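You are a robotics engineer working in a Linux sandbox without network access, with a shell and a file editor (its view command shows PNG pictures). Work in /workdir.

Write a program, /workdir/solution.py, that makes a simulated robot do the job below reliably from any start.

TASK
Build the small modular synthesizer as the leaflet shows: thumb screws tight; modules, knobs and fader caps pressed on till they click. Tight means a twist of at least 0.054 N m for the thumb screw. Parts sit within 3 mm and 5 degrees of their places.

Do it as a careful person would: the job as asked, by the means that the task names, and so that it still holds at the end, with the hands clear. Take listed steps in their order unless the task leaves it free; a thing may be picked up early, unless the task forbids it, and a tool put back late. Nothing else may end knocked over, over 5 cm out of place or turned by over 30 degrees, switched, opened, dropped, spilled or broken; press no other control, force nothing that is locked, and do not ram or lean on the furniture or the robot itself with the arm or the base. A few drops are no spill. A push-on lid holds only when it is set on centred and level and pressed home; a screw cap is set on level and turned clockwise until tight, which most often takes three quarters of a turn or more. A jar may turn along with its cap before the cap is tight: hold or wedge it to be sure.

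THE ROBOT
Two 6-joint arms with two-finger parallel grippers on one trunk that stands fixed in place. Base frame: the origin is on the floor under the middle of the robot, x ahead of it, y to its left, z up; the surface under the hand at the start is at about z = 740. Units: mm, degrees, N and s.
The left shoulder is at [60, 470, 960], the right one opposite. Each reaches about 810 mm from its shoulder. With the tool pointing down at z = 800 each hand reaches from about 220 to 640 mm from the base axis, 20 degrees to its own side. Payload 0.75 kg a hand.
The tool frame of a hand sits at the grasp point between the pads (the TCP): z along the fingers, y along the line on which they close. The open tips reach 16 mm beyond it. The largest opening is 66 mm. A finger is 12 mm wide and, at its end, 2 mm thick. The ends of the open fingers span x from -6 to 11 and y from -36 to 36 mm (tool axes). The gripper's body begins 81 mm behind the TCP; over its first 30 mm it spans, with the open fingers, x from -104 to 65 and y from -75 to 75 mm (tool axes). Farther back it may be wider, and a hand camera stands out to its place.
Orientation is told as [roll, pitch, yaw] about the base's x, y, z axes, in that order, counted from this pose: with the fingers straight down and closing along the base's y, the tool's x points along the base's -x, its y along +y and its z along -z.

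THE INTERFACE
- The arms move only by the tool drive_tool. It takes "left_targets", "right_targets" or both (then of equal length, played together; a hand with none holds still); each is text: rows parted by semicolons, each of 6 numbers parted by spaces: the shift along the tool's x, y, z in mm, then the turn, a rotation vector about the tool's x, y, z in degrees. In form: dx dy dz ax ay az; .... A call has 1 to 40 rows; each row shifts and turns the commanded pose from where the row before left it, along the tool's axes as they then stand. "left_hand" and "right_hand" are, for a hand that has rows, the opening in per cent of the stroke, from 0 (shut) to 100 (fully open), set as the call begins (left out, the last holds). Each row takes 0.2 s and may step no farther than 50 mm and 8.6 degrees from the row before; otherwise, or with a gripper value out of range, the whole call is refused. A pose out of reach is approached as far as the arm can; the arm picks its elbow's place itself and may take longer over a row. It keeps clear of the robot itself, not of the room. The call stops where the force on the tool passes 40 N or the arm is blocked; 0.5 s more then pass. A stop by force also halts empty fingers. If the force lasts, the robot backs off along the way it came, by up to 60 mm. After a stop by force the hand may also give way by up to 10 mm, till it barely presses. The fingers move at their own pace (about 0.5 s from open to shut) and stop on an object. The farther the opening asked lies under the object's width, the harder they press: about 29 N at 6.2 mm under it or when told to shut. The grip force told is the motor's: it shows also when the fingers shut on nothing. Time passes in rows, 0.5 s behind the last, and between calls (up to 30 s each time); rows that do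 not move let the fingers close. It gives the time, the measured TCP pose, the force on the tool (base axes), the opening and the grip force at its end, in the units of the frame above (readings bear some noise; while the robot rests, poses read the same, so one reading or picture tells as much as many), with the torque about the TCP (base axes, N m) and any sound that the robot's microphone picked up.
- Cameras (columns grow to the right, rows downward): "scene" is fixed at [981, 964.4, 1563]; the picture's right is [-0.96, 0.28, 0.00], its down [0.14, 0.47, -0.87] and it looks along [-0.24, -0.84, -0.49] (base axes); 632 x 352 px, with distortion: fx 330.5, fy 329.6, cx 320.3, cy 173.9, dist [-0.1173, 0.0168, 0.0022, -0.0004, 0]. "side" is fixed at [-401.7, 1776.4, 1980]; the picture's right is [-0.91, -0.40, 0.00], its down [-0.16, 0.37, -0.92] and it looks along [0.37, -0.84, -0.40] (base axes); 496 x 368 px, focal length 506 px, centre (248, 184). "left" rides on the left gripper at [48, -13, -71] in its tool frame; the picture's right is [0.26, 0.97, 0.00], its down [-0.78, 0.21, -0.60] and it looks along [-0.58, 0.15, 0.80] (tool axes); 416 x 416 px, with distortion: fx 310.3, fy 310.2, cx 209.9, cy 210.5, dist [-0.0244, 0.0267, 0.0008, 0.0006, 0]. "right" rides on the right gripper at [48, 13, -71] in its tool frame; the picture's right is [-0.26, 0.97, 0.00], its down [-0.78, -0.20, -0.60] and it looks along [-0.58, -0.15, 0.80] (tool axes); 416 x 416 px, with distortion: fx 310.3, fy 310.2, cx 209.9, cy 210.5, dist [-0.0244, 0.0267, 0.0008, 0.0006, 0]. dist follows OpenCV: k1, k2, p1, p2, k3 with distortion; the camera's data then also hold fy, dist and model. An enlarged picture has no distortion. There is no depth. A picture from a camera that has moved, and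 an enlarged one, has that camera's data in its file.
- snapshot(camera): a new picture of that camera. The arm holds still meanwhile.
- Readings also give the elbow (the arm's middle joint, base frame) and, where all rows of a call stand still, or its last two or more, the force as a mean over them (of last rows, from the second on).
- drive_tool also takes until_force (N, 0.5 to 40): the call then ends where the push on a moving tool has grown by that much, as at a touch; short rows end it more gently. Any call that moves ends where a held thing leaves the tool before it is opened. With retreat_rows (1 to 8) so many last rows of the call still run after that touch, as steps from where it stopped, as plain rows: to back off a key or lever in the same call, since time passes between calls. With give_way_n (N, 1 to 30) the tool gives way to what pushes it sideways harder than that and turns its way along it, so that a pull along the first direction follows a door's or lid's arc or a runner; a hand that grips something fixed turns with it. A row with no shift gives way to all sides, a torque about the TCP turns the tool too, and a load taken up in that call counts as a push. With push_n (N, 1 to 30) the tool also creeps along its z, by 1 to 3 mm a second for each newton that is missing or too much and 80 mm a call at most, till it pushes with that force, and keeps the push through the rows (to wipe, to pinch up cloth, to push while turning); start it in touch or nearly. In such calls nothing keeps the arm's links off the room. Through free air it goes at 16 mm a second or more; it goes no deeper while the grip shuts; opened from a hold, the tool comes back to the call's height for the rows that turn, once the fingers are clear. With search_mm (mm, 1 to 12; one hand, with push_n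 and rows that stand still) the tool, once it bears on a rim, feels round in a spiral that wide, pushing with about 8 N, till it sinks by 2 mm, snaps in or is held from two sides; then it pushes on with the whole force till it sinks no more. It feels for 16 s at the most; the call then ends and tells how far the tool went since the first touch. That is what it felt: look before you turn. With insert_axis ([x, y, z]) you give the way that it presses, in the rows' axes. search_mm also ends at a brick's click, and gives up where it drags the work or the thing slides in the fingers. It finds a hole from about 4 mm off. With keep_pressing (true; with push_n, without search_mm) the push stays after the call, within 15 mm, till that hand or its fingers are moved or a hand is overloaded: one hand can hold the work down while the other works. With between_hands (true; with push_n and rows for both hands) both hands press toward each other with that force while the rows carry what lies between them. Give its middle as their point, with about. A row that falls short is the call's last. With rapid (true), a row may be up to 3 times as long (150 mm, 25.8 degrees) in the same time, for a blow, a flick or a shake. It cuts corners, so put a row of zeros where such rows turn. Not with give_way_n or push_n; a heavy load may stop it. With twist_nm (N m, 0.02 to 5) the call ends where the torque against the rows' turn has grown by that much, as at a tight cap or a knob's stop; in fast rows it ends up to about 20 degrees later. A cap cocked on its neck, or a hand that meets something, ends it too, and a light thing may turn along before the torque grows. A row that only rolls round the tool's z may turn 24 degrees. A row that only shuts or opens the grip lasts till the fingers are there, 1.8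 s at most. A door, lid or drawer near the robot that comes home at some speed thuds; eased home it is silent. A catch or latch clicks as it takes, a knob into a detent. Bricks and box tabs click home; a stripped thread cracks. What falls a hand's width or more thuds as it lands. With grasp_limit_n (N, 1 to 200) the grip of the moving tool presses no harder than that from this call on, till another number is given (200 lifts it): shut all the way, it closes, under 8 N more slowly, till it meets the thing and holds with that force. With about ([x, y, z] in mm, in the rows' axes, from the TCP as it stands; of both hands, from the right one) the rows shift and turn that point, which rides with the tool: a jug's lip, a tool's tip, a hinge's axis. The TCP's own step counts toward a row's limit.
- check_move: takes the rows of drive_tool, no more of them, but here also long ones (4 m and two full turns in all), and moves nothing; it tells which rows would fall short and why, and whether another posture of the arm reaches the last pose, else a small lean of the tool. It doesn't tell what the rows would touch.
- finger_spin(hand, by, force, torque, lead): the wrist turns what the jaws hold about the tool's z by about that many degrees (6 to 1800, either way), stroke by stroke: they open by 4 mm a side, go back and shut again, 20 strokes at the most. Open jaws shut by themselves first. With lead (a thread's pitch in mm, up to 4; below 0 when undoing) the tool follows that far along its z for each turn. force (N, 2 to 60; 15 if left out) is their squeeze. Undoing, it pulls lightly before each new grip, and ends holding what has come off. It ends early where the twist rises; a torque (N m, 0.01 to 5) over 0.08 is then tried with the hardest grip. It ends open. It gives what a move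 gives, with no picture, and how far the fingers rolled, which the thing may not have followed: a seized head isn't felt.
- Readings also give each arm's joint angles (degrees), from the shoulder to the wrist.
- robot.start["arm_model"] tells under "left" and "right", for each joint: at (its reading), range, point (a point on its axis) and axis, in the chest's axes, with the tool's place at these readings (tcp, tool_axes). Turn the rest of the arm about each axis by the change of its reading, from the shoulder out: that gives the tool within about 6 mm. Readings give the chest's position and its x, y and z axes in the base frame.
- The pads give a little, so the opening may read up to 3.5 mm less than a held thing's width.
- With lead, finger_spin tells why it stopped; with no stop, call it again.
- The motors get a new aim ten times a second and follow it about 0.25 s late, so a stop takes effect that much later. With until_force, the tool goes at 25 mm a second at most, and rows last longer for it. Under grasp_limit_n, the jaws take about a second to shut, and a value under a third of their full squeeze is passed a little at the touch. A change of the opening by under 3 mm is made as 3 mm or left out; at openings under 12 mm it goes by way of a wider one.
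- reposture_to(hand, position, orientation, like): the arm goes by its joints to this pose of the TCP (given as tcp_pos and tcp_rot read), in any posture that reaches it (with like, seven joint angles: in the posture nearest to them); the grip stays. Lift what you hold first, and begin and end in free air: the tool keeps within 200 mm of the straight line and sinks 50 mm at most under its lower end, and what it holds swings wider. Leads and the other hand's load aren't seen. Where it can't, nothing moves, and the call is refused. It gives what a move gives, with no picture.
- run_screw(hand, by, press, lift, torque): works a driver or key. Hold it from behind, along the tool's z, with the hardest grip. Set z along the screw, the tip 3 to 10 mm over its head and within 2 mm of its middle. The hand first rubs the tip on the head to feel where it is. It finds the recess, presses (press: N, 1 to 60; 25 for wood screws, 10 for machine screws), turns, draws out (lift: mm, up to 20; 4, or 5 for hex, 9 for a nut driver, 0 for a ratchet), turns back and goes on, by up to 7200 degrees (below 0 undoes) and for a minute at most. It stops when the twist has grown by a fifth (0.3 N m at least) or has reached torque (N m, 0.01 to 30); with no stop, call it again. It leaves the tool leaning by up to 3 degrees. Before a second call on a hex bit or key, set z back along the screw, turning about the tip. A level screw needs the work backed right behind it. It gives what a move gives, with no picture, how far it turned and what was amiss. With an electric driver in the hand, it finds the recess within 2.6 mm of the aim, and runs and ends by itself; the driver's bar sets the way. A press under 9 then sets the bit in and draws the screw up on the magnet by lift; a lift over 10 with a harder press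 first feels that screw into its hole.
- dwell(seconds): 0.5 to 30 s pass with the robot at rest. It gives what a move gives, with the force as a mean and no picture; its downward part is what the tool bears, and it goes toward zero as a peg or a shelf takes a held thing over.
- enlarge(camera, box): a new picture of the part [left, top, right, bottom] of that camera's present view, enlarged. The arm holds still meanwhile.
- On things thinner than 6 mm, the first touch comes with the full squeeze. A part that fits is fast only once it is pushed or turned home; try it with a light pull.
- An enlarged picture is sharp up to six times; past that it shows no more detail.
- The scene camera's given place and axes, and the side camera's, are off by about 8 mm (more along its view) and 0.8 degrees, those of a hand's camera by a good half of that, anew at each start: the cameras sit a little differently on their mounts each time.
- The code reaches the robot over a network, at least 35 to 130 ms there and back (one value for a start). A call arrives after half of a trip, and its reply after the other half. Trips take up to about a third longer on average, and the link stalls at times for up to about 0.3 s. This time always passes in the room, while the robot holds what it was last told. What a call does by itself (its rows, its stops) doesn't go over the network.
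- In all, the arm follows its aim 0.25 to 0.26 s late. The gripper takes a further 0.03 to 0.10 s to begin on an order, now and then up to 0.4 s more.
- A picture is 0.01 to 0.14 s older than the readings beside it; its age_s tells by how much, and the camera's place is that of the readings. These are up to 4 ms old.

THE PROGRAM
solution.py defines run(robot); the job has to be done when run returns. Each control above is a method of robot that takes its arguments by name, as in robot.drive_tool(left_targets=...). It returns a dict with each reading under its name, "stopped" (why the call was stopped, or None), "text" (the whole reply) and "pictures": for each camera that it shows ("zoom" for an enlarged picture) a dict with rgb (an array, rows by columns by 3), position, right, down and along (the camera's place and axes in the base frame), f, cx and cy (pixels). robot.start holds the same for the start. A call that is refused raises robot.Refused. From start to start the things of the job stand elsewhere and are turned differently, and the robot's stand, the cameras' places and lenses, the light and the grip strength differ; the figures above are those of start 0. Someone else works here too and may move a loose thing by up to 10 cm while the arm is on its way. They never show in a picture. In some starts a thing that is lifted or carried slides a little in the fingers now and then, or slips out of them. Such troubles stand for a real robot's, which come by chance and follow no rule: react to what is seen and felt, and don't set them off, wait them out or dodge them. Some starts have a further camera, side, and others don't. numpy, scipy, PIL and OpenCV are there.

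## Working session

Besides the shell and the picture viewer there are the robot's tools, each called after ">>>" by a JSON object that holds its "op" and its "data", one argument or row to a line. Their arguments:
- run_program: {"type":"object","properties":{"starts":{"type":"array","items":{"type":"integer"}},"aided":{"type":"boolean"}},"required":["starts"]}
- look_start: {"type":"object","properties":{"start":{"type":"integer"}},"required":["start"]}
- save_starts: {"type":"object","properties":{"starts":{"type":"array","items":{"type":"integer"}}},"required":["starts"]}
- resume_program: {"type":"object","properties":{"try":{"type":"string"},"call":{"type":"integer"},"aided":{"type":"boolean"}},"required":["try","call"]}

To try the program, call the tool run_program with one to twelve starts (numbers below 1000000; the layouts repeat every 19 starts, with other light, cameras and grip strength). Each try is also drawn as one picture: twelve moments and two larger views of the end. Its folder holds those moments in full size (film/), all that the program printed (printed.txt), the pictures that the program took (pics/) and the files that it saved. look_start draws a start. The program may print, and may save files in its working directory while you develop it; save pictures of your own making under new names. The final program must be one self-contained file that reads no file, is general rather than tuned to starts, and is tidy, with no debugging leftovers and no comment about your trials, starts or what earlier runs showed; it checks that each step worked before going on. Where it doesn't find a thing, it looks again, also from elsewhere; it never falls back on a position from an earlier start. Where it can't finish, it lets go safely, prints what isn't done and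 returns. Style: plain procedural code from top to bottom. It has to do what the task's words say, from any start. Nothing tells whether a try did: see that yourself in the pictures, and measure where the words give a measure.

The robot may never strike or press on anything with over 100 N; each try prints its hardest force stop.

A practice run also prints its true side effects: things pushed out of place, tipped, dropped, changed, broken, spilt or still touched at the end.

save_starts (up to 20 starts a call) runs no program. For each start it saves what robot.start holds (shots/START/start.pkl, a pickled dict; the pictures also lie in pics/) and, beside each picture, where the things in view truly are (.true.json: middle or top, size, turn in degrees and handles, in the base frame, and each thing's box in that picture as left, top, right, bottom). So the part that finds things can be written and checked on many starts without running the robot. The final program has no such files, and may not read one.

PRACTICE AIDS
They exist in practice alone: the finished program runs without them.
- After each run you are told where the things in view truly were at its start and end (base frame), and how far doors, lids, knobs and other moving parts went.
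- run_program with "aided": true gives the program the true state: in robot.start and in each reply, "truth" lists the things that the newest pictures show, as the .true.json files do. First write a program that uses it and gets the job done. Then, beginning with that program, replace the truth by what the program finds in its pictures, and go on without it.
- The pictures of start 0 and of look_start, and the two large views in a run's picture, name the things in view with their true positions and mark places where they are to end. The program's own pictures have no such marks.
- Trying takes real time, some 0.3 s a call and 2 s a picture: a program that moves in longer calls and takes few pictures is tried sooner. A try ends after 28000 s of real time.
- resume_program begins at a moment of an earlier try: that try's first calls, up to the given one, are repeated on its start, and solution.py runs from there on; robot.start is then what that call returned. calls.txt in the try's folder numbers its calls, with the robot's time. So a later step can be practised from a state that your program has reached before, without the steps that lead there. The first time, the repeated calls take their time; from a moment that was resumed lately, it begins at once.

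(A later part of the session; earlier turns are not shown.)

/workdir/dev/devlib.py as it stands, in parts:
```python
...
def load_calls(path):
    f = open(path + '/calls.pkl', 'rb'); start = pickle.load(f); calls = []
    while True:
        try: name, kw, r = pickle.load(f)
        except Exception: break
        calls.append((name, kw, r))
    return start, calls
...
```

View /tmp/a.png

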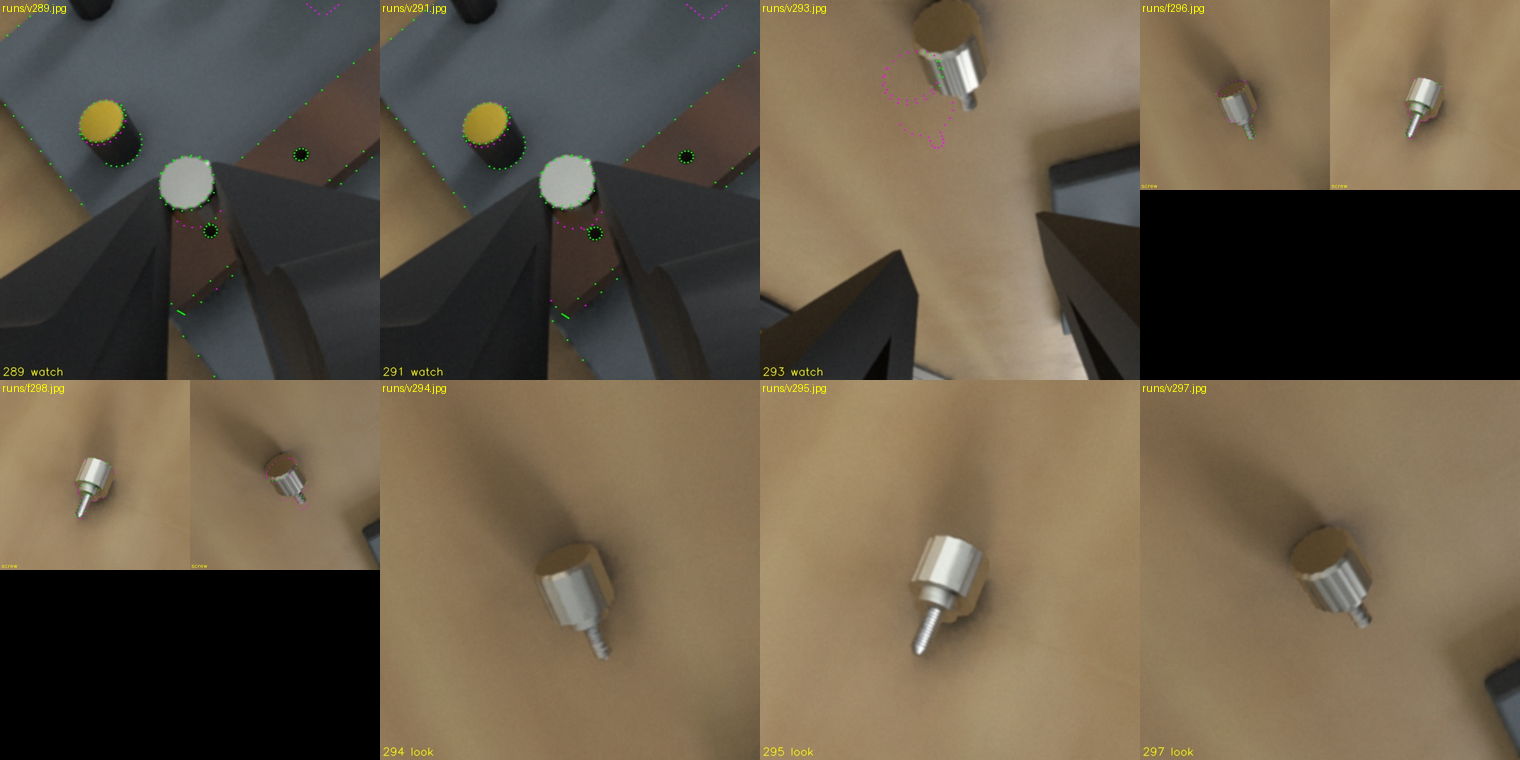

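```bash
cd /workdir
for s in 92 84 93; do echo == $s; dev/lg 031_start$s 'STEP (7|8|9|10|11|12) |MISHAP|DRAG|GRIP screw|PECK screw|plan screw' 140 | sed 's/  */ /g' | awk '/STEP 7/{p=1} p' | awk '{print} /STEP 12/{exit}'; done
```

```text
== 92
 709.0 STEP 7 screw
 757.6 plan screw [ 418. -274.3 770.3] yaw 0.6 tilt 6.4 cost 0.0 checks 2 r [ 418. -274. 770.] lean 6/-1 op 13 > r [282. 7. 795.] lean 
 772.5 GRIP screw 11.8 14 [0.66 0.25 1.09]
 783.9 PECK screw [0. 0. 0.] [-0. -0.91 4.53 0.2 0.84 0.07] [ 2. 3. 13.]
 902.4 STEP 8 screw
 902.4 plan screw [ 417.1 -345.3 769.1] yaw 0.3 tilt 2.0 cost 0.0 checks 2 r [ 417. -345. 769.] lean 2/0 op 7 > r [312. -46. 795.] lean 0/
 914.6 GRIP screw 12.0 14 [ 0.52 -0.1 0.57]
 929.5 PECK screw [0. 0. 0.] [ 0.24 -0.01 4.07 0.34 -0.11 0.02] [ 3. 4. 12.]
1042.4 STEP 9 screw
1042.4 plan screw [ 444.3 -227.6 755.9] yaw 101.4 tilt 89.7 cost 9.2 checks 303 r [ 444. -228. 756.] lean 15/15 op 4 > r [ 280. -135. 747
1056.6 GRIP screw 12.4 14 [-0.02 -0.18 -0.52]
1069.9 plan screw [ 279.1 -135.6 746.9] yaw 176.9 tilt 91.1 cost 5.9 checks 62 r [ 279. -136. 747.] lean 41/1 op 4 > r [ 417. -275. 770.]
1083.2 GRIP screw 11.8 14 [-0.93 -0.25 -0.07]
1096.3 PECK screw [0. 0. 0.] [ 0.36 -1.14 0.24 0.73 -0.96 0.14] [-3. -4. 10.]
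1098.4 MISHAP the screw doesn't go into the rack
1112.7 STEP 9 screw
1124.5 plan screw [ 281.6 -137.1 747.2] yaw 123.4 tilt 85.1 cost 5.4 checks 68 r [ 282. -137. 747.] lean 35/2 op 4 > r [ 416. -382. 770.]
1139.5 GRIP screw 11.8 14 [-0.72 -0.07 0.03]
1147.0 MISHAP the screw doesn't go into the rack
1165.4 STEP 9 screw
1177.0 plan screw [ 280.5 -135.7 747.2] yaw 120.9 tilt 85.4 cost 5.4 checks 66 r [ 281. -136. 747.] lean 35/2 op 4 > r [ 415. -382. 770.]
1192.1 GRIP screw 11.8 14 [-0.25 0.44 0.24]
1199.0 MISHAP the screw doesn't go into the rack
1217.0 STEP 9 screw
1228.6 plan screw [ 280.1 -135.5 747.3] yaw 121.2 tilt 84.6 cost 5.4 checks 65 r [ 280. -135. 747.] lean 35/2 op 4 > r [ 415. -382. 770.]
1243.6 GRIP screw 11.8 14 [0.56 0.46 0.02]
1251.1 MISHAP the screw doesn't go into the rack
1269.1 STEP 9 screw
1295.8 plan screw [ 280.7 -136. 746.9] yaw 122.9 tilt 91.3 cost 5.8 checks 33 r [ 281. -136. 747.] lean 31/0 op 7 > r [ 416. -274. 770.]
1307.1 GRIP screw 11.8 14 [-0.7 -0.14 0.87]
1321.2 PECK screw [0. 0. 0.] [ 0.15 -0.94 -0.56 0.5 -0.11 0.35] [-1. -1. 8.]
1324.8 plan screw [ 415.7 -274.4 769.6] yaw -44.6 tilt 2.0 cost 0.0 checks 2 r [ 416. -274. 770.] lean 2/-0 op 13 > r [345. -89. 795.] lea
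1335.7 GRIP screw 12.4 14 [-0.6 -1.54 0.06]
1346.4 PECK screw [0. 0. 0.] [-0.3 -0.09 4.31 -0.8 0.5 -0.35] [-2. -4. 12.]
1460.8 STEP 10 screw
1460.8 plan screw [ 444. -344.1 756.2] yaw 99.5 tilt 89.7 cost 8.4 checks 274 r [ 444. -344. 756.] lean 10/0 op 4 > r [ 280. -150. 747.]
1479.1 GRIP screw 11.8 14 [0.67 0.69 0.82]
1496.1 plan screw [ 279.6 -150. 746.9] yaw 102.7 tilt 89.4 cost 5.7 checks 37 r [ 280. -150. 747.] lean 29/-0 op 7 > r [ 416. -274. 770.
1510.0 GRIP screw 11.8 14 [-0.17 0. 0.76]
1526.0 PECK screw [0. 0. 0.] [ 0.11 -0.81 -0.15 0.06 -0. 0.11] [-4. -6. 9.]
1529.8 plan screw [ 416.1 -274.3 769.6] yaw -44.9 tilt 1.5 cost 0.0 checks 2 r [ 416. -274. 770.] lean 2/0 op 13 > r [ 375. -130. 795.] l
1541.2 GRIP screw 12.3 14 [0.27 0.74 0.95]
1554.3 PECK screw [0. 0. 0.] [0.1 1.43 7.75 0.22 0.82 0. ] [-5. -6. 8.]
1562.5 PECK screw [0. 0. 0.] [-0.26 0.39 7.43 -0.33 -0.08 0.11] [-7. -7. 9.]
1573.3 PECK screw [0. 0. 0.] [-0.31 0.6 7.78 0.38 -0.82 -0.07] [-7. -7. 9.]
1583.6 PECK screw [ 1.44 -1.45 0. ] [ 1.05 -0.8 7.57 0.01 -0.13 -0.01] [ 2. 3. 14.]
1592.0 PECK screw [-0.84 1.74 0. ] [-0.76 2.32 9.97 1.4 0.59 0.35] [-5. -4. 8.]
1604.1 PECK screw [-0.45 -1.11 0. ] [-0.58 -0.19 4.47 0.04 0.58 0.1 ] [ 1. -0. 14.]
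1719.9 STEP 11 screw
1719.9 plan screw [ 446.9 -392.1 756.2] yaw 123.5 tilt 91.7 cost 6.0 checks 41 r [ 447. -392. 756.] lean 42/1 op 4 > r [ 416. -238. 770.]
1733.5 GRIP screw 11.9 14 [-1.04 -0.12 -0.37]
1761.8 PECK screw [0. 0. 0.] [ 1.81 1.46 9.73 -0.17 -0.54 -0.21] [-9. -3. 14.]
1777.5 PECK screw [0. 0. 0.] [ 1.04 0.58 9.95 -0.03 0.12 -0.58] [-3. -2. 9.]
1791.2 PECK screw [0. 0. 0.] [ 0.83 1.37 9.56 0.31 0.16 -0.14] [-10. -2. 9.]
1808.0 PECK screw [ 1.02 -1.77 0. ] [ 0.98 -1.07 9.66 -0.32 0.33 0.09] [-8. -4. 12.]
1824.7 PECK screw [-0.37 1.89 0. ] [-0.08 2.07 9.61 0.04 0.4 -0.1 ] [-1. -2. 8.]
1838.5 PECK screw [-0.72 -0.96 0. ] [-1.58 -0.48 9.46 -0.65 0.3 0.02] [-3. -2. 9.]
1852.4 PECK screw [ 1.71 -0.78 0. ] [ 1.72 0.39 9.39 -0.23 -0.7 -0.53] [4. 0. 9.]
1865.0 PECK screw [-2.01 2.53 0. ] [-2.15 2.92 9.56 0.41 -0.11 -0.07] [-8. -2. 9.]
1878.7 PECK screw [ 1.3 -3.31 0. ] [ 1.46 -2.43 9.72 -0.07 -0.9 -0.43] [ 1. -2. 9.]
1893.4 PECK screw [0.24 2.49 0. ] [ 0.03 2.53 9.67 0.44 -0.68 -0.47] [-5. -3. 9.]
1907.1 PECK screw [-1.94 -0.23 0. ] [-1.95 0.25 9.55 -0.62 -0.44 -0.16] [ 2. -1. 9.]
1908.3 MISHAP the screw doesn't go into the rack
1925.5 STEP 11 screw
2189.7 MISHAP no screw is found
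2191.8 STEP 11 screw
2222.5 plan screw [ 285.9 -151.8 747.1] yaw -6.5 tilt 86.2 cost 7.7 checks 307 r [ 286. -152. 747.] lean 4/0 op 7 > r [ 280. -150. 747.] 
2242.4 GRIP screw 11.8 14 [-0.17 0.08 -0.32]
2255.1 plan screw [ 279.9 -149.4 746.9] yaw -68.0 tilt 90.9 cost 5.8 checks 35 r [ 280. -149. 747.] lean 31/0 op 7 > r [ 414. -277. 769.]
2269.4 GRIP screw 11.8 14 [1.03 0.89 0.64]
2286.2 PECK screw [0. 0. 0.] [ 1.38 0.16 -0.45 0.78 -0.05 0.53] [-5. -3. 14.]
2290.8 plan screw [ 414. -277.1 769.1] yaw -44.2 tilt 1.9 cost 0.0 checks 2 r [ 414. -277. 769.] lean 2/-0 op 13 > r [ 398. -170. 795.] 
2301.2 GRIP screw 11.8 14 [0.13 0.67 0.37]
2314.7 PECK screw [0. 0. 0.] [-1.45 1.11 10.15 0.49 -0.99 -0.32] [-0. -0. 11.]
2324.8 PECK screw [0. 0. 0.] [-0.47 0.12 4.57 0.03 -0.98 0.24] [-4. -4. 15.]
2433.1 STEP 12 red knob
== 84
 700.9 STEP 7 screw
 745.1 plan screw [ 369.6 -332. 770.5] yaw 0.0 tilt 12.2 cost 0.9 checks 2 r [ 370. -332. 771.] lean 2/1 op 13 > r [265. 104. 795.] lean 
 756.8 GRIP screw 11.8 14 [0.61 0.22 0.3 ]
 758.6 MISHAP a place is out of reach
 773.0 STEP 7 screw
 819.4 plan screw [ 400.6 -178.2 756. ] yaw -56.1 tilt 90.4 cost 9.0 checks 181 r [ 401. -178. 756.] lean 0/0 op 4 > r [ 445. -420. 747.]
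 834.9 GRIP screw 11.8 14 [-1.58 -0.61 1.11]
 852.1 plan screw [ 445.6 -420.5 746.9] yaw -105.1 tilt 91.4 cost 6.8 checks 36 r [ 446. -421. 747.] lean 41/-0 op 4 > r [ 370. -331. 770
 862.6 GRIP screw 11.8 14 [-0.61 0.18 0.25]
 880.6 PECK screw [0. 0. 0.] [-0.2 0.41 -0.26 -0.78 -1.06 -0.11] [-3. -1. 10.]
 884.5 plan screw [ 369.7 -330. 769.6] yaw -30.0 tilt 1.5 cost 1.0 checks 2 r [ 370. -330. 770.] lean 9/-0 op 7 > r [266. 104. 795.] lean
 896.2 GRIP screw 12.4 14 [0.08 0.34 0.1 ]
 912.0 PECK screw [0. 0. 0.] [ 0.13 -0.58 4.18 2.14 0.37 -0.03] [ 2. 8. 10.]
1027.4 STEP 8 screw
1027.4 plan screw [ 404.1 -253.9 756. ] yaw -104.0 tilt 90.5 cost 6.0 checks 34 r [ 404. -254. 756.] lean 31/-1 op 7 > r [ 369. -295. 770
1045.5 GRIP screw 11.8 14 [-0.51 0.03 0.26]
1065.4 PECK screw [0. 0. 0.] [-1.45 -0.36 0.28 0.49 -0.07 -0.51] [-5. -1. 11.]
1070.3 plan screw [ 368.2 -294.6 769.3] yaw 134.3 tilt 3.5 cost 0.1 checks 2 r [ 368. -295. 769.] lean 3/0 op 7 > r [272. 52. 795.] lean 
1081.9 GRIP screw 12.4 14 [ 0.43 -0.3 1.15]
1097.6 PECK screw [0. 0. 0.] [-1.45 -0.04 9.93 0.86 1.58 -0.02] [ -5. -10. 9.]
1106.0 PECK screw [0. 0. 0.] [ 0.08 0.4 4.11 -0.76 2.03 0.04] [ 3. 8. 11.]
1232.8 STEP 9 screw
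1232.8 plan screw [ 404.3 -294.4 756.1] yaw -161.5 tilt 90.9 cost 5.9 checks 45 r [ 404. -294. 756.] lean 31/-1 op 13 > r [ 369. -295. 77
1253.3 GRIP screw 11.8 14 [-0.32 -0.49 -0.13]
1273.0 PECK screw [0. 0. 0.] [-0.22 0.8 10.03 -0.13 -0.26 -0.36] [-4. -3. 10.]
1283.9 PECK screw [0. 0. 0.] [-0.68 0.24 9.99 -0.33 0.43 0.24] [-6. -2. 9.]
1293.6 PECK screw [0. 0. 0.] [ 0.64 0.08 10.07 -0.76 0.06 0.05] [-5. -1. 8.]
1302.4 PECK screw [ 1.46 -1.42 0. ] [ 0.82 -1.07 9.93 0.35 0.59 0.03] [-7. -2. 13.]
1311.1 PECK screw [-0.87 1.72 0. ] [-1.8 1.93 9.77 0.28 0.44 -0.2 ] [-0. -3. 10.]
1322.0 PECK screw [-0.43 -1.12 0. ] [ 0.09 -1.56 9.85 0.26 -0.18 -0.46] [-3. -2. 14.]
1331.7 PECK screw [ 1.86 -0.28 0. ] [ 0.76 -0.18 9.81 -0.04 -0.52 -0.02] [-3. -2. 8.]
1341.5 PECK screw [-2.63 1.88 0. ] [-2.3 1.89 9.78 0.61 0.5 -0.12] [-3. -1. 13.]
1351.2 PECK screw [ 2.15 -2.83 0. ] [ 1.47 -3.08 9.78 0.24 -0.08 -0.04] [-10. -2. 12.]
1358.8 PECK screw [-0.45 2.46 0. ] [-1.03 2.46 9.68 -0.43 -0.38 -0.07] [-5. -2. 8.]
1366.6 PECK screw [-1.8 -0.75 0. ] [-2.24 -0.83 9.79 -0.04 -0.34 -0.05] [-5. -2. 11.]
1367.8 MISHAP the screw doesn't go into the rack
1384.6 STEP 9 screw
1395.9 plan screw [ 429.9 -420.9 747. ] yaw 144.7 tilt 91.9 cost 6.0 checks 29 r [ 430. -421. 747.] lean 32/1 op 7 > r [ 367. -296. 770.]
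1412.0 GRIP screw 11.8 14 [0.58 0.09 0.09]
1434.0 PECK screw [0. 0. 0.] [ 0.26 0.38 0.06 -0.16 -0.41 -0.05] [-2. -3. 11.]
1442.4 plan screw [ 367.2 -294.8 769.2] yaw 119.8 tilt 0.7 cost 0.0 checks 2 r [ 367. -295. 769.] lean 1/-0 op 13 > r [275. -4. 795.] lea
1458.7 GRIP screw 12.6 14 [-0.39 -0.78 0.41]
1473.8 PECK screw [0. 0. 0.] [ 0.46 0.4 3.53 0.08 0.78 -0.01] [ 0. 1. 12.]
1586.4 STEP 10 screw
1586.4 plan screw [ 570.8 -403.7 745.8] yaw 179.7 tilt 177.4 cost 12.2 checks 110 r [ 571. -404. 746.] lean 37/0 op 4 > r [ 535. -420. 74
1608.1 GRIP screw 12.0 14 [-0.78 -0.13 -0.32]
1625.4 plan screw [ 535.6 -419.6 746.9] yaw -79.0 tilt 91.4 cost 5.8 checks 29 r [ 536. -420. 747.] lean 41/0 op 4 > r [ 363. -333. 770.]
1640.5 GRIP screw 11.8 14 [-0.17 -0.64 0.06]
1657.2 PECK screw [0. 0. 0.] [ 0.24 -0.05 -1.01 -0.34 -0.12 -0.08] [-4. -3. 12.]
1661.5 plan screw [ 365.2 -332.2 769.5] yaw -30.1 tilt 2.3 cost 0.0 checks 2 r [ 365. -332. 769.] lean 2/0 op 13 > r [281. -55. 795.] lean
1670.2 GRIP screw 12.4 14 [0.4 0. 0.96]
1685.6 PECK screw [0. 0. 0.] [ 0.25 0.12 3.19 -1.05 1.11 -0.05] [-3. -5. 16.]
1819.5 STEP 11 screw
1850.6 DRAG screw [ 343.2 -214.1 756.3] yaw 20.9 tilt 89.6 [-20.19 3.56 0. ] [6.18 4.89 3.58] [ 2.68 1.85 14.67]
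1855.3 MISHAP stopped in row 3 (right hand): the held thing left the tool; the commanded pose is now the measured one
1860.1 STEP 11 screw
1869.8 plan screw [ 333.9 -216.2 756.3] yaw -4.1 tilt 89.8 cost 8.0 checks 125 r [ 334. -216. 756.] lean 0/-0 op 4 > r [ 535. -420. 747.]
1884.5 GRIP screw 0.0 14 [-0.26 -3.49 -7.34]
1884.5 MISHAP the grasp of the screw failed
1890.0 STEP 11 screw
1942.9 DRAG screw [ 336.5 -215.1 756. ] yaw 155.8 tilt 90.4 [-20.19 3.56 0. ] [3.28 2.62 4.34] [ 0.08 -0.02 14.8 ]
1946.2 MISHAP stopped in row 1 (right hand): the held thing left the tool; the commanded pose is now the measured one
1950.8 STEP 11 screw
1961.0 plan screw [ 327.5 -216.8 756.1] yaw 130.2 tilt 89.9 cost 11.8 checks 327 r [ 328. -217. 756.] lean 18/-15 op 4 > r [ 535. -420. 7
1977.9 GRIP screw 12.4 14 [-0.44 0.05 0.93]
1993.8 plan screw [ 535.8 -419.9 746.9] yaw -28.9 tilt 90.6 cost 5.9 checks 31 r [ 536. -420. 747.] lean 41/0 op 4 > r [ 349. -336. 770.]
2007.1 GRIP screw 11.8 14 [0.06 0.49 0.96]
2021.7 PECK screw [0. 0. 0.] [-0.48 0.03 -0.67 0.11 0.06 -0.01] [-7. -1. 8.]
2026.2 plan screw [ 351. -335.7 769.7] yaw -29.7 tilt 1.7 cost 0.0 checks 2 r [ 351. -336. 770.] lean 2/-0 op 13 > r [ 290. -105. 795.] 
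2034.6 GRIP screw 12.6 14 [ 0.11 -1. -0.47]
2051.7 PECK screw [0. 0. 0.] [-0.58 0.23 3.72 0.05 -0.3 0.18] [-2. -2. 17.]
2178.3 STEP 12 red knob
== 93
 812.5 STEP 7 screw
 853.4 plan screw [ 390.1 -241.3 756.7] yaw 50.9 tilt 79.9 cost 5.2 checks 15 r [ 390. -241. 757.] lean 30/-0 op 4 > r [ 361. -236. 770.]
 865.0 GRIP screw 11.9 14 [-0.16 0.76 -0.32]
 882.2 PECK screw [0. 0. 0.] [-0.64 0.24 9.59 -0.53 0.23 0.24] [-5. -3. 11.]
 889.6 PECK screw [0. 0. 0.] [ 0.9 -0.07 9.7 0.18 0.61 -0.25] [-6. -5. 14.]
 898.1 PECK screw [0. 0. 0.] [ 0.79 -0.74 9.99 0.58 0.55 0.06] [-3. -3. 13.]
 905.4 PECK screw [ 1.03 -1.76 0. ] [ 1.06 -1.26 9.89 -0.9 0.11 -0.19] [-4. -5. 12.]
 911.8 PECK screw [-0.37 1.89 0. ] [ 0.38 1.43 9.75 0.38 -0.21 -0.36] [-3. -2. 9.]
 923.6 PECK screw [-0.72 -0.96 0. ] [-0.5 0.69 9.63 -0.37 -0.4 0.13] [ 1. 2. 12.]
 934.3 PECK screw [ 1.71 -0.77 0. ] [ 1.18 -1.14 9.71 -0.39 0.12 -0.15] [-8. -4. 12.]
 943.6 PECK screw [-2.02 2.52 0. ] [-2.31 3.18 10.26 -0.1 -0.28 -0.09] [-1. -2. 9.]
 954.8 PECK screw [ 1.31 -3.3 0. ] [ 1.19 -3.42 9.87 0.46 -0.8 -0.51] [-3. -3. 11.]
 968.2 PECK screw [0.23 2.5 0. ] [ 0.53 2.27 0.31 0.33 -0.77 -0.48] [-7. -4. 11.]
 972.4 plan screw [ 362.6 -235. 769.7] yaw 119.7 tilt 1.3 cost 0.0 checks 2 r [ 363. -235. 770.] lean 1/0 op 13 > r [253. 47. 795.] lean
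 983.4 GRIP screw 11.9 14 [ 0.29 -0.49 0.08]
1001.8 PECK screw [0. 0. 0.] [ 0.26 -0.62 4.02 -0.18 1.18 0.29] [ 1. 3. 11.]
1119.6 STEP 8 screw
1119.6 plan screw [ 336.6 -219. 756.1] yaw 139.1 tilt 87.4 cost 10.4 checks 297 r [ 337. -219. 756.] lean 16/14 op 4 > r [505. -90. 747.]
1136.0 GRIP screw 12.6 14 [-0.45 -0.1 -0.88]
1151.8 plan screw [505.9 -87.7 746.9] yaw 51.6 tilt 89.1 cost 5.8 checks 26 r [506. -88. 747.] lean 39/1 op 4 > r [ 361. -379. 770.] lean 5
1162.1 GRIP screw 11.9 14 [-0.11 -0.46 -0.04]
1177.6 PECK screw [0. 0. 0.] [ 0.11 0.09 -1.17 -0.29 -0.73 0.07] [ 1. -3. 16.]
1181.4 plan screw [ 360.6 -379.7 769.1] yaw -29.9 tilt 1.6 cost 0.0 checks 2 r [ 361. -380. 769.] lean 2/0 op 13 > r [261. -15. 795.] lean
1190.3 GRIP screw 12.2 14 [0.8 0.32 0.26]
1203.2 PECK screw [0. 0. 0.] [0.33 0.7 4.22 0.6 0.02 0.11] [-0. -2. 10.]
1310.8 STEP 9 screw
1310.8 plan screw [ 387.7 -308.2 756. ] yaw -40.0 tilt 88.9 cost 5.6 checks 31 r [ 388. -308. 756.] lean 39/0 op 4 > r [ 360. -236. 770.]
1325.4 GRIP screw 11.9 14 [ 0.23 -0.61 -0.35]
1351.5 PECK screw [0. 0. 0.] [ 0.42 0.68 -0.02 -0.25 -0.83 -0.23] [-6. -4. 13.]
1355.5 plan screw [ 360.1 -236.4 769.5] yaw 119.5 tilt 2.9 cost 0.0 checks 2 r [ 360. -236. 770.] lean 3/0 op 13 > r [276. -65. 795.] lean
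1364.8 GRIP screw 11.9 14 [-0.03 -0.58 -0.1 ]
1381.9 PECK screw [0. 0. 0.] [-0.71 0.79 6.39 -0.32 0.85 -0.15] [-4. -6. 9.]
1390.2 PECK screw [0. 0. 0.] [-0.03 -0.24 3.94 -1.2 0.86 -0.11] [0. 0. 8.]
1500.5 STEP 10 screw
1500.5 plan screw [ 381.7 -383.1 755.9] yaw -133.9 tilt 89.9 cost 10.8 checks 260 r [ 382. -383. 756.] lean 15/-15 op 7 > r [505. -90. 747
1515.2 GRIP screw 10.1 14 [-1.03 0.46 -3.78]
1516.9 MISHAP the screw slipped out of the fingers
1521.3 STEP 10 screw
1553.0 DRAG screw [ 377.3 -389.3 756.1] yaw 144.6 tilt 87.1 [ 3.56 -20.19 0. ] [0.68 0.25 2.84] [-0.04 -0.07 16.69]
1557.7 MISHAP the screw couldn't be grasped where it lay
1561.9 STEP 10 screw
1593.6 DRAG screw [ 379.1 -396.9 756.2] yaw 148.3 tilt 86.5 [ 3.56 -20.19 0. ] [ 0.18 -0.49 2.84] [ 1.36 0.68 13.53]
1598.3 MISHAP the screw couldn't be grasped where it lay
1602.7 STEP 10 screw
1645.5 DRAG screw [ 379.6 -398.4 756. ] yaw 148.5 tilt 87.4 [ 3.56 -20.19 0. ] [1.97 0.31 3.03] [ 4.25 0.72 15.43]
1650.3 MISHAP the screw couldn't be grasped where it lay
1654.7 STEP 10 screw
1660.4 plan screw [ 379.4 -403.4 756.1] yaw 156.2 tilt 88.4 cost 10.7 checks 250 r [ 379. -403. 756.] lean 2/-0 op 13 > r [505. -90. 747.]
1673.0 GRIP screw 0.0 14 [-4.26 1.9 -7.68]
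1673.0 MISHAP the grasp of the screw failed
1677.5 STEP 10 screw
1682.5 plan screw [ 380.7 -402.3 756.2] yaw 160.0 tilt 87.3 cost 12.3 checks 347 r [ 381. -402. 756.] lean 17/15 op 13 > r [505. -90. 747.
1699.5 GRIP screw 12.2 14 [ 0.55 0.27 -0.5 ]
1718.9 plan screw [502.9 -89.7 747.2] yaw -88.4 tilt 85.1 cost 5.2 checks 63 r [503. -90. 747.] lean 35/-0 op 7 > r [ 362. -390. 770.] lean
1733.5 GRIP screw 11.9 14 [-0.14 0.54 -1.04]
1740.0 MISHAP the screw doesn't go into the rack
1757.2 STEP 10 screw
1763.1 plan screw [506.4 -89.4 747.1] yaw -139.9 tilt 87.0 cost 5.8 checks 76 r [506. -89. 747.] lean 37/3 op 4 > r [ 359. -390. 770.] lean
1777.1 GRIP screw 11.9 14 [-0.72 0.2 0.83]
1792.9 PECK screw [0. 0. 0.] [ 0.17 -0.25 -0.94 -0.05 -0.47 -0.06] [-5. -0. 8.]
1796.8 plan screw [ 359.1 -390.6 769.5] yaw -30.0 tilt 2.6 cost 0.0 checks 2 r [ 359. -391. 769.] lean 3/-0 op 13 > r [ 291. -115. 795.] 
1805.2 GRIP screw 12.2 14 [0.46 0.16 1.25]
1816.6 PECK screw [0. 0. 0.] [-0.35 -0.18 4.43 0.14 0.02 0.16] [ -8. -11. 9.]
1920.7 STEP 11 screw
1951.9 DRAG screw [ 336. -367.5 756.3] yaw -101.3 tilt 95.3 [-20.19 3.56 0. ] [6.39 9.71 2.03] [-0.46 0.37 13.49]
1955.6 MISHAP the screw couldn't be grasped where it lay
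1960.0 STEP 11 screw
1968.3 plan screw [ 327.6 -364.1 755.8] yaw -62.5 tilt 90.3 cost 8.9 checks 221 r [ 328. -364. 756.] lean 10/1 op 4 > r [ 505. -105. 747.
1986.6 GRIP screw 11.9 14 [-0.97 -0.42 0.09]
2004.8 plan screw [ 506.6 -103.8 747.1] yaw 114.3 tilt 87.0 cost 5.6 checks 67 r [ 507. -104. 747.] lean 37/-1 op 4 > r [ 361. -319. 770.
2014.4 GRIP screw 11.9 14 [1.05 0.24 0.37]
2031.6 PECK screw [0. 0. 0.] [ 1.78 0.74 -0.78 0.39 -0.79 -0.71] [-4. -0. 14.]
2035.5 plan screw [ 361.2 -318.8 769.1] yaw -75.6 tilt 2.2 cost 0.0 checks 2 r [ 361. -319. 769.] lean 2/0 op 13 > r [ 306. -164. 795.] l
2043.8 GRIP screw 12.2 14 [ 1.17 0.02 -0.05]
2056.6 PECK screw [0. 0. 0.] [ 0.23 -0.18 3.88 0.14 -0.17 -0. ] [-5. -7. 12.]
2184.2 STEP 12 red knob
```

```bash
cd /workdir
cat dev/perr.py; cat dev/off.py; cat src/20*
```

```text
"""perr.py FAMILY RUN...: estimated against true offset at each peck (aided runs)"""
import sys,re
exec(open('/workdir/dev/off.py').read())
for run in sys.argv[2:]:
    start,calls=load_calls('/workdir/runs/'+run); from_checkpoint('/workdir/runs/%s/cp_survey.pkl'%run,None)
    P={}
    for l in open('/workdir/runs/%s/log.txt'%run,errors='ignore'):
        m=re.match(r'\s*([\d.]+) PECK (.*?) \[(.*?)\] \[(.*?)\]',l)
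        if m and m[2].endswith(sys.argv[1]): P[m[1]]=(m[2],np.array(m[4].split(),float))
    case=board=None
    for name,kw,r in calls:
        if name in('snapshot','enlarge'):
            arm=getattr(world,kw['camera']); tool=placed(arm.tool); tr=r.get('truth') or []
            case=next((t for t in tr if NAMES.get(t['name'])=='case'),case)
            board=next((t for t in tr if t['name']=='knob board'),board); continue
        take_readings(r); t='%.1f'%r['time']
        if t in P:
            k,est=P.pop(t); c=[x for x in tr if NAMES.get(x['name'])==k]
            if not c: continue
            x=min(c,key=lambda x:norm(x['centre']-tool[:3,3])); D=placed(arm.tool)@inv(tool)
            C=true_pose(case)[1]
            if C is None: continue
            p=apply(inv(C),apply(D,np.array(x['centre'],float)))
            s=min((s for kk,s in leaflet_steps() if kk==k),key=lambda s:norm(s[:2,3]-p[:2])); o=p-s[:3,3]
            w='case'
            if norm(o[:2])>15 and board:
                C=true_pose(board)[1]; w='rack'
                if C is None: continue
                p=apply(inv(C),apply(D,np.array(x['centre'],float)))
                o=min([p-np.multiply(h,(f,1,1))-(0,0,8.5) for h in RACK_HOLES for f in (1,-1)],key=norm)
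            if norm(o[:2])>15: continue
            if k=='screw': o[2]+=6.5
            a=unit(np.cross(C[:3,:3].T@placed(arm.tool)[:3,1],Z)); B=np.array([a,np.cross(Z,a),Z]); est[:3]=B@est[:3]; o=B@o
            yaw=(x['yaw']+turn_of(D)[2]-case['yaw']+90)%180-90
            print(run[-2:],t,arm.name[0],w,'lean %.0f'%angle_between(placed(arm.tool)[:3,2],-Z),'est',est[[0,1,2,5]].round(1),'true',np.r_[o,yaw].round(1),'err',(np.r_[o,yaw]-est[[0,1,2,5]]).round(1),'tilt',x['tilt'])
import os,glob,sys
os.environ.setdefault('DEVLOG','/dev/stdout'); os.environ['OMP_NUM_THREADS']='1'
_src=''.join(open(f).read() for f in sorted(glob.glob('/workdir/src/*.py')))+open('/workdir/dev/devlib.py').read()
open('/tmp/all.py','w').write(_src); exec(compile(_src,'/tmp/all.py','exec'))
# ---------------------------------------------------------------- the things

TABLE_TOP, NEAREST = 740.0, 195.0  # nearer than that, the robot's own body is in the way
RAIL_TOP, PANEL, SHAFT_TOP, SCREW_Y = 44.0, 2.4, 15.0, -57.0
MODULES = {  # width, place along the case, places of the shafts; in the leaflet's order
    'red': (60, -98, (20, -14)), 'blue': (46, -44, (20, -14)), 'yellow': (50, 5, (20,)),
    'green': (46, 54, (22, -14)), 'white': (50, 103, (4,)),
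}
RACK_HOLES = [(-5, y, 21) for y in (-72, -36, 0, 36, 72)]
SIGNS = (-1, 1)


def spot(paint, x, y, radius, z, blur=0.15):
    return rod(paint, x, y, radius, (z, z + 0.02), blur)


def case_solids():
    solids = [box('black', (-149, 149), (-70, 70), (0, 8), 0.5), box('pcb', (-125, 125), (-7, 43), (8, 22), 0.4)]
    for s in SIGNS:
        solids += [box('rail', (-132.3, 132.3), (50 * s, 70 * s), (RAIL_TOP - 0.02, RAIL_TOP)),
                   box('mirror', (-132.3, 132.3), (50 * s, 70 * s), (32, RAIL_TOP - 0.02), None),
                   box('black', (-132.3, 132.3), (50 * s, 70 * s), (8, 32), None),
                   box('black', (128 * s, 132.3 * s), (-50, 50), (8, RAIL_TOP - 0.1), None)]
        solids += [rod('beech', 141 * s, 45 * t, 2.9, (8, 24.6), 0.4) for t in SIGNS]
    for _, x, _ in MODULES.values():
        solids += [spot('hole', x, SCREW_Y, 1.8, RAIL_TOP), box('white', span(x, 31.2), span(20.1, 17.2), (22, 30.2), 0.25),
                   box('mirror', span(x, 24), span(20.1, 10), (30.2, 30.22), 0.25)]
    return solids


def board_solids():
    solids = [box('board', (-144.7, 144.7), (-99.7, 99.7), (0, 9), 0.4), box('walnut', (-17, 7), (-95, 95), (9, 21))]
    solids += [spot('hole', x, y, 2, z) for x, y, z in RACK_HOLES]
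    return solids + [box('beech', (x + 9 * s, x + 15 * s), (35 * t, 55 * t), (9, 18.8), 0.4)
                     for x in (58, 118) for s in SIGNS for t in SIGNS]


def holder_solids():
    return [box('holder', (-164.5, 164.5), (-69.6, 69.6), (0, 7.5), 0.7)] + [
        box('holder', (-164.5, 164.5), (52 * s, 66 * s), (7.5, 33.6), 0.5) for s in SIGNS]


def module_solids(colour):
    width, _, shafts = MODULES[colour]
    solids = [box(colour, span(0, width + 0.3), (-64, 64), (-PANEL, 0)), spot('hole', 0, SCREW_Y, 2.4, 0, 0.4),
              box('black', (-13.4, 13.4), (47.8, 58.2), (0, 17.4), 0.5),
              box('black', span(0, width - 8), (-46, 46), (-14, -PANEL), None),
              box('black', (-11.5, 11.5), (15.5, 24.5), (-24, -14), None)]
    for s in SIGNS:
        solids += [spot('rail', 13 * s, -38, 4, 2.3, 0.25), spot('hole', 13 * s, -38, 1.45, 2.32, 0.25)]
    if colour == 'white':  # its black lettering
        solids.append(box('paper', (-17, 17), (37, 47.8), (0, 0.02), None))
    return solids + [rod('steel', 0, y, 2.4, (2, SHAFT_TOP), 0.8) for y in shafts]


def knob_solids(colour):
    return [rod('black', 0, 0, 8.7, (-8, 7.4), 0.4), rod(colour, 0, 0, 7.9, (7.6, 8.05)), spot('hole', 0, 0, 3, -8.02, None)]


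def finger_solids(s):
    return [wedge('finger', ((-20.5, 18.6), (5.25 * s, 25.2 * s), -36), ((-1.8, 8.2), (0.1 * s, 2.2 * s), 16.3), 0.1),
            wedge('finger', ((-30, 27), (8 * s, 42 * s), -81), ((-20.5, 18.6), (5.25 * s, 25.2 * s), -36), None),
            box('finger', (0, 27), (7 * s, 40 * s), (-81, -43), None)]


SHAPES = {
    'table': shape([box('table', (-1000, 2000), (-1500, 1500), (-40, 0), None)]),
    'case': shape(case_solids()), 'board': shape(board_solids()), 'holder': shape(holder_solids()),
    'leaflet': shape([wedge('paper', ((-210, 210), (-96, 96), 0), ((-210, 210), (37, 41), 265), None)]),
    'cheek': shape([box('walnut', (-7.85, 7.85), (-69.6, 69.6), (-22.9, 22.8), 0.35)]
                   + [spot('hole', 0, 45 * s, 3.3, -22.92, 0.4) for s in SIGNS]),
    'screw': shape([rod('steel', 0, 0, 6.8, (-5.5, 5), 0.35), rod('steel', 0, 0, 4, (-8.5, -5.5), 0.35),
                    rod('steel', 0, 0, 1.6, (-18, -8.5), 0.35), spot('rail', 0, 0, 6.2, 5.48, 0.4)]),
    'cap': shape([box('green', (-6, 6), (-9, 9), (-8, 5.8), 0.35), box('green', (-5.5, 5.5), (-8.5, 8.5), (5.8, 7.8), 0.5),
                  box('white', (-0.9, 0.9), (-8.4, 8.4), (7.8, 8), 0.2), box('hole', (-3, 3), (-3, 3), (-8.02, -8), 0.3)]),
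    **{colour + ' module': shape(module_solids(colour)) for colour in MODULES},
    **{colour + ' knob': shape(knob_solids(colour)) for colour in MODULES if colour != 'green'},
    **{f'{s} finger': shape(finger_solids(s)) for s in SIGNS},
}
```

```bash
cd /workdir && grep -n -A14 'def true_pose' dev/devlib.py; cat > /tmp/t.py <<'E'
exec(open('/workdir/dev/off.py').read())
start,calls=load_calls('/workdir/runs/031_start93')
for name,kw,r in calls:
    if name=='enlarge' and 870<r['time']<885:
        print(r['time'],[t for t in r['truth'] if 'screw' in t['name'] or 'board' in t['name'] or 'rack' in t['name']])
E
python3 /tmp/t.py | cut -c1-900; dev/lg 031_start93 'view' 60 | awk '$1>860 && $1<972'
```

```text
44:def true_pose(t):
45-    kind = NAMES.get(t['name'], {'module holder': 'holder', 'knob board': 'board'}.get(t['name']))
46-    if kind is None or t['tilt'] > 1: return kind, None
47-    dz = {'case': -22, 'holder': -17, 'module': 3, 'screw': 6.5, 'board': -10.5}.get(kind.split()[-1], 0)
48-    return kind, pose(about(2, t['yaw']), np.add(t['centre'], dz * Z))
49-def sheet(ims, path, cols=3):
50-    ims = ims + [ims[0] * 0] * (-len(ims) % cols)
51-    cv2.imwrite(path, np.vstack([np.hstack(ims[i:i + cols]) for i in range(0, len(ims), cols)]))
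52-def wire(im, view, thing, T, colour, text=''):
53-    z = im.shape[1] / view.size[0]
54-    for c in thing.shape['corners'][:4 if thing.family in ('module', 'case', 'board') else 3]:
55-        u = (project(view, apply(T, c)) + .5) * z - .5
56-        for a, b in BLOCK_EDGES: cv2.line(im, tuple(np.clip(u[a] * 8, -1e6, 1e6).astype(int)), tuple(np.clip(u[b] * 8, -1e6, 1e6).astype(int)), colour, 1, cv2.LINE_AA, 3)
57-    cv2.putText(im, text, tuple(np.clip(project(view, T[:3, 3]) * z + 10, -1e4, 1e4).astype(int)), 0, .5, (255, 255, 255), 1, cv2.LINE_AA)
58-def colour_stats(v, stats, but=()):
 865.0 view 191 watch 1_finger:0.05 -1_finger:0.39 1_finger:
 870.7 view 192 watch 1_finger:0.05 -1_finger:0.39 1_finger:
 872.3 view 193 watch 1_finger:0.05 -1_finger:0.39 1_finger:
 884.4 view 194 watch 1_finger:0.05 -1_finger:0.39 1_finger:
 891.7 view 195 watch 1_finger:0.05 -1_finger:0.39 1_finger:
 900.2 view 196 watch 1_finger:0.05 -1_finger:0.39 1_finger:
 907.5 view 197 watch 1_finger:0.05 -1_finger:0.39 1_finger:
 913.9 view 198 watch 1_finger:0.05 -1_finger:0.39 1_finger:
 925.8 view 199 watch 1_finger:0.05 -1_finger:0.39 1_finger:
 936.4 view 200 watch 1_finger:0.05 -1_finger:0.39 1_finger:
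 945.7 view 201 watch 1_finger:0.05 -1_finger:0.39 1_finger:
 956.9 view 202 watch 1_finger:0.05 -1_finger:0.39 1_finger:
 968.2 view 203 watch 1_finger:0.05 -1_finger:0.39 1_finger:Traceback (most recent call last):
  File "/tmp/t.py", line 4, in <module>
    if name=='enlarge' and 870<r['time']<885:
                               ~^^^^^^^^
KeyError: 'time'
```

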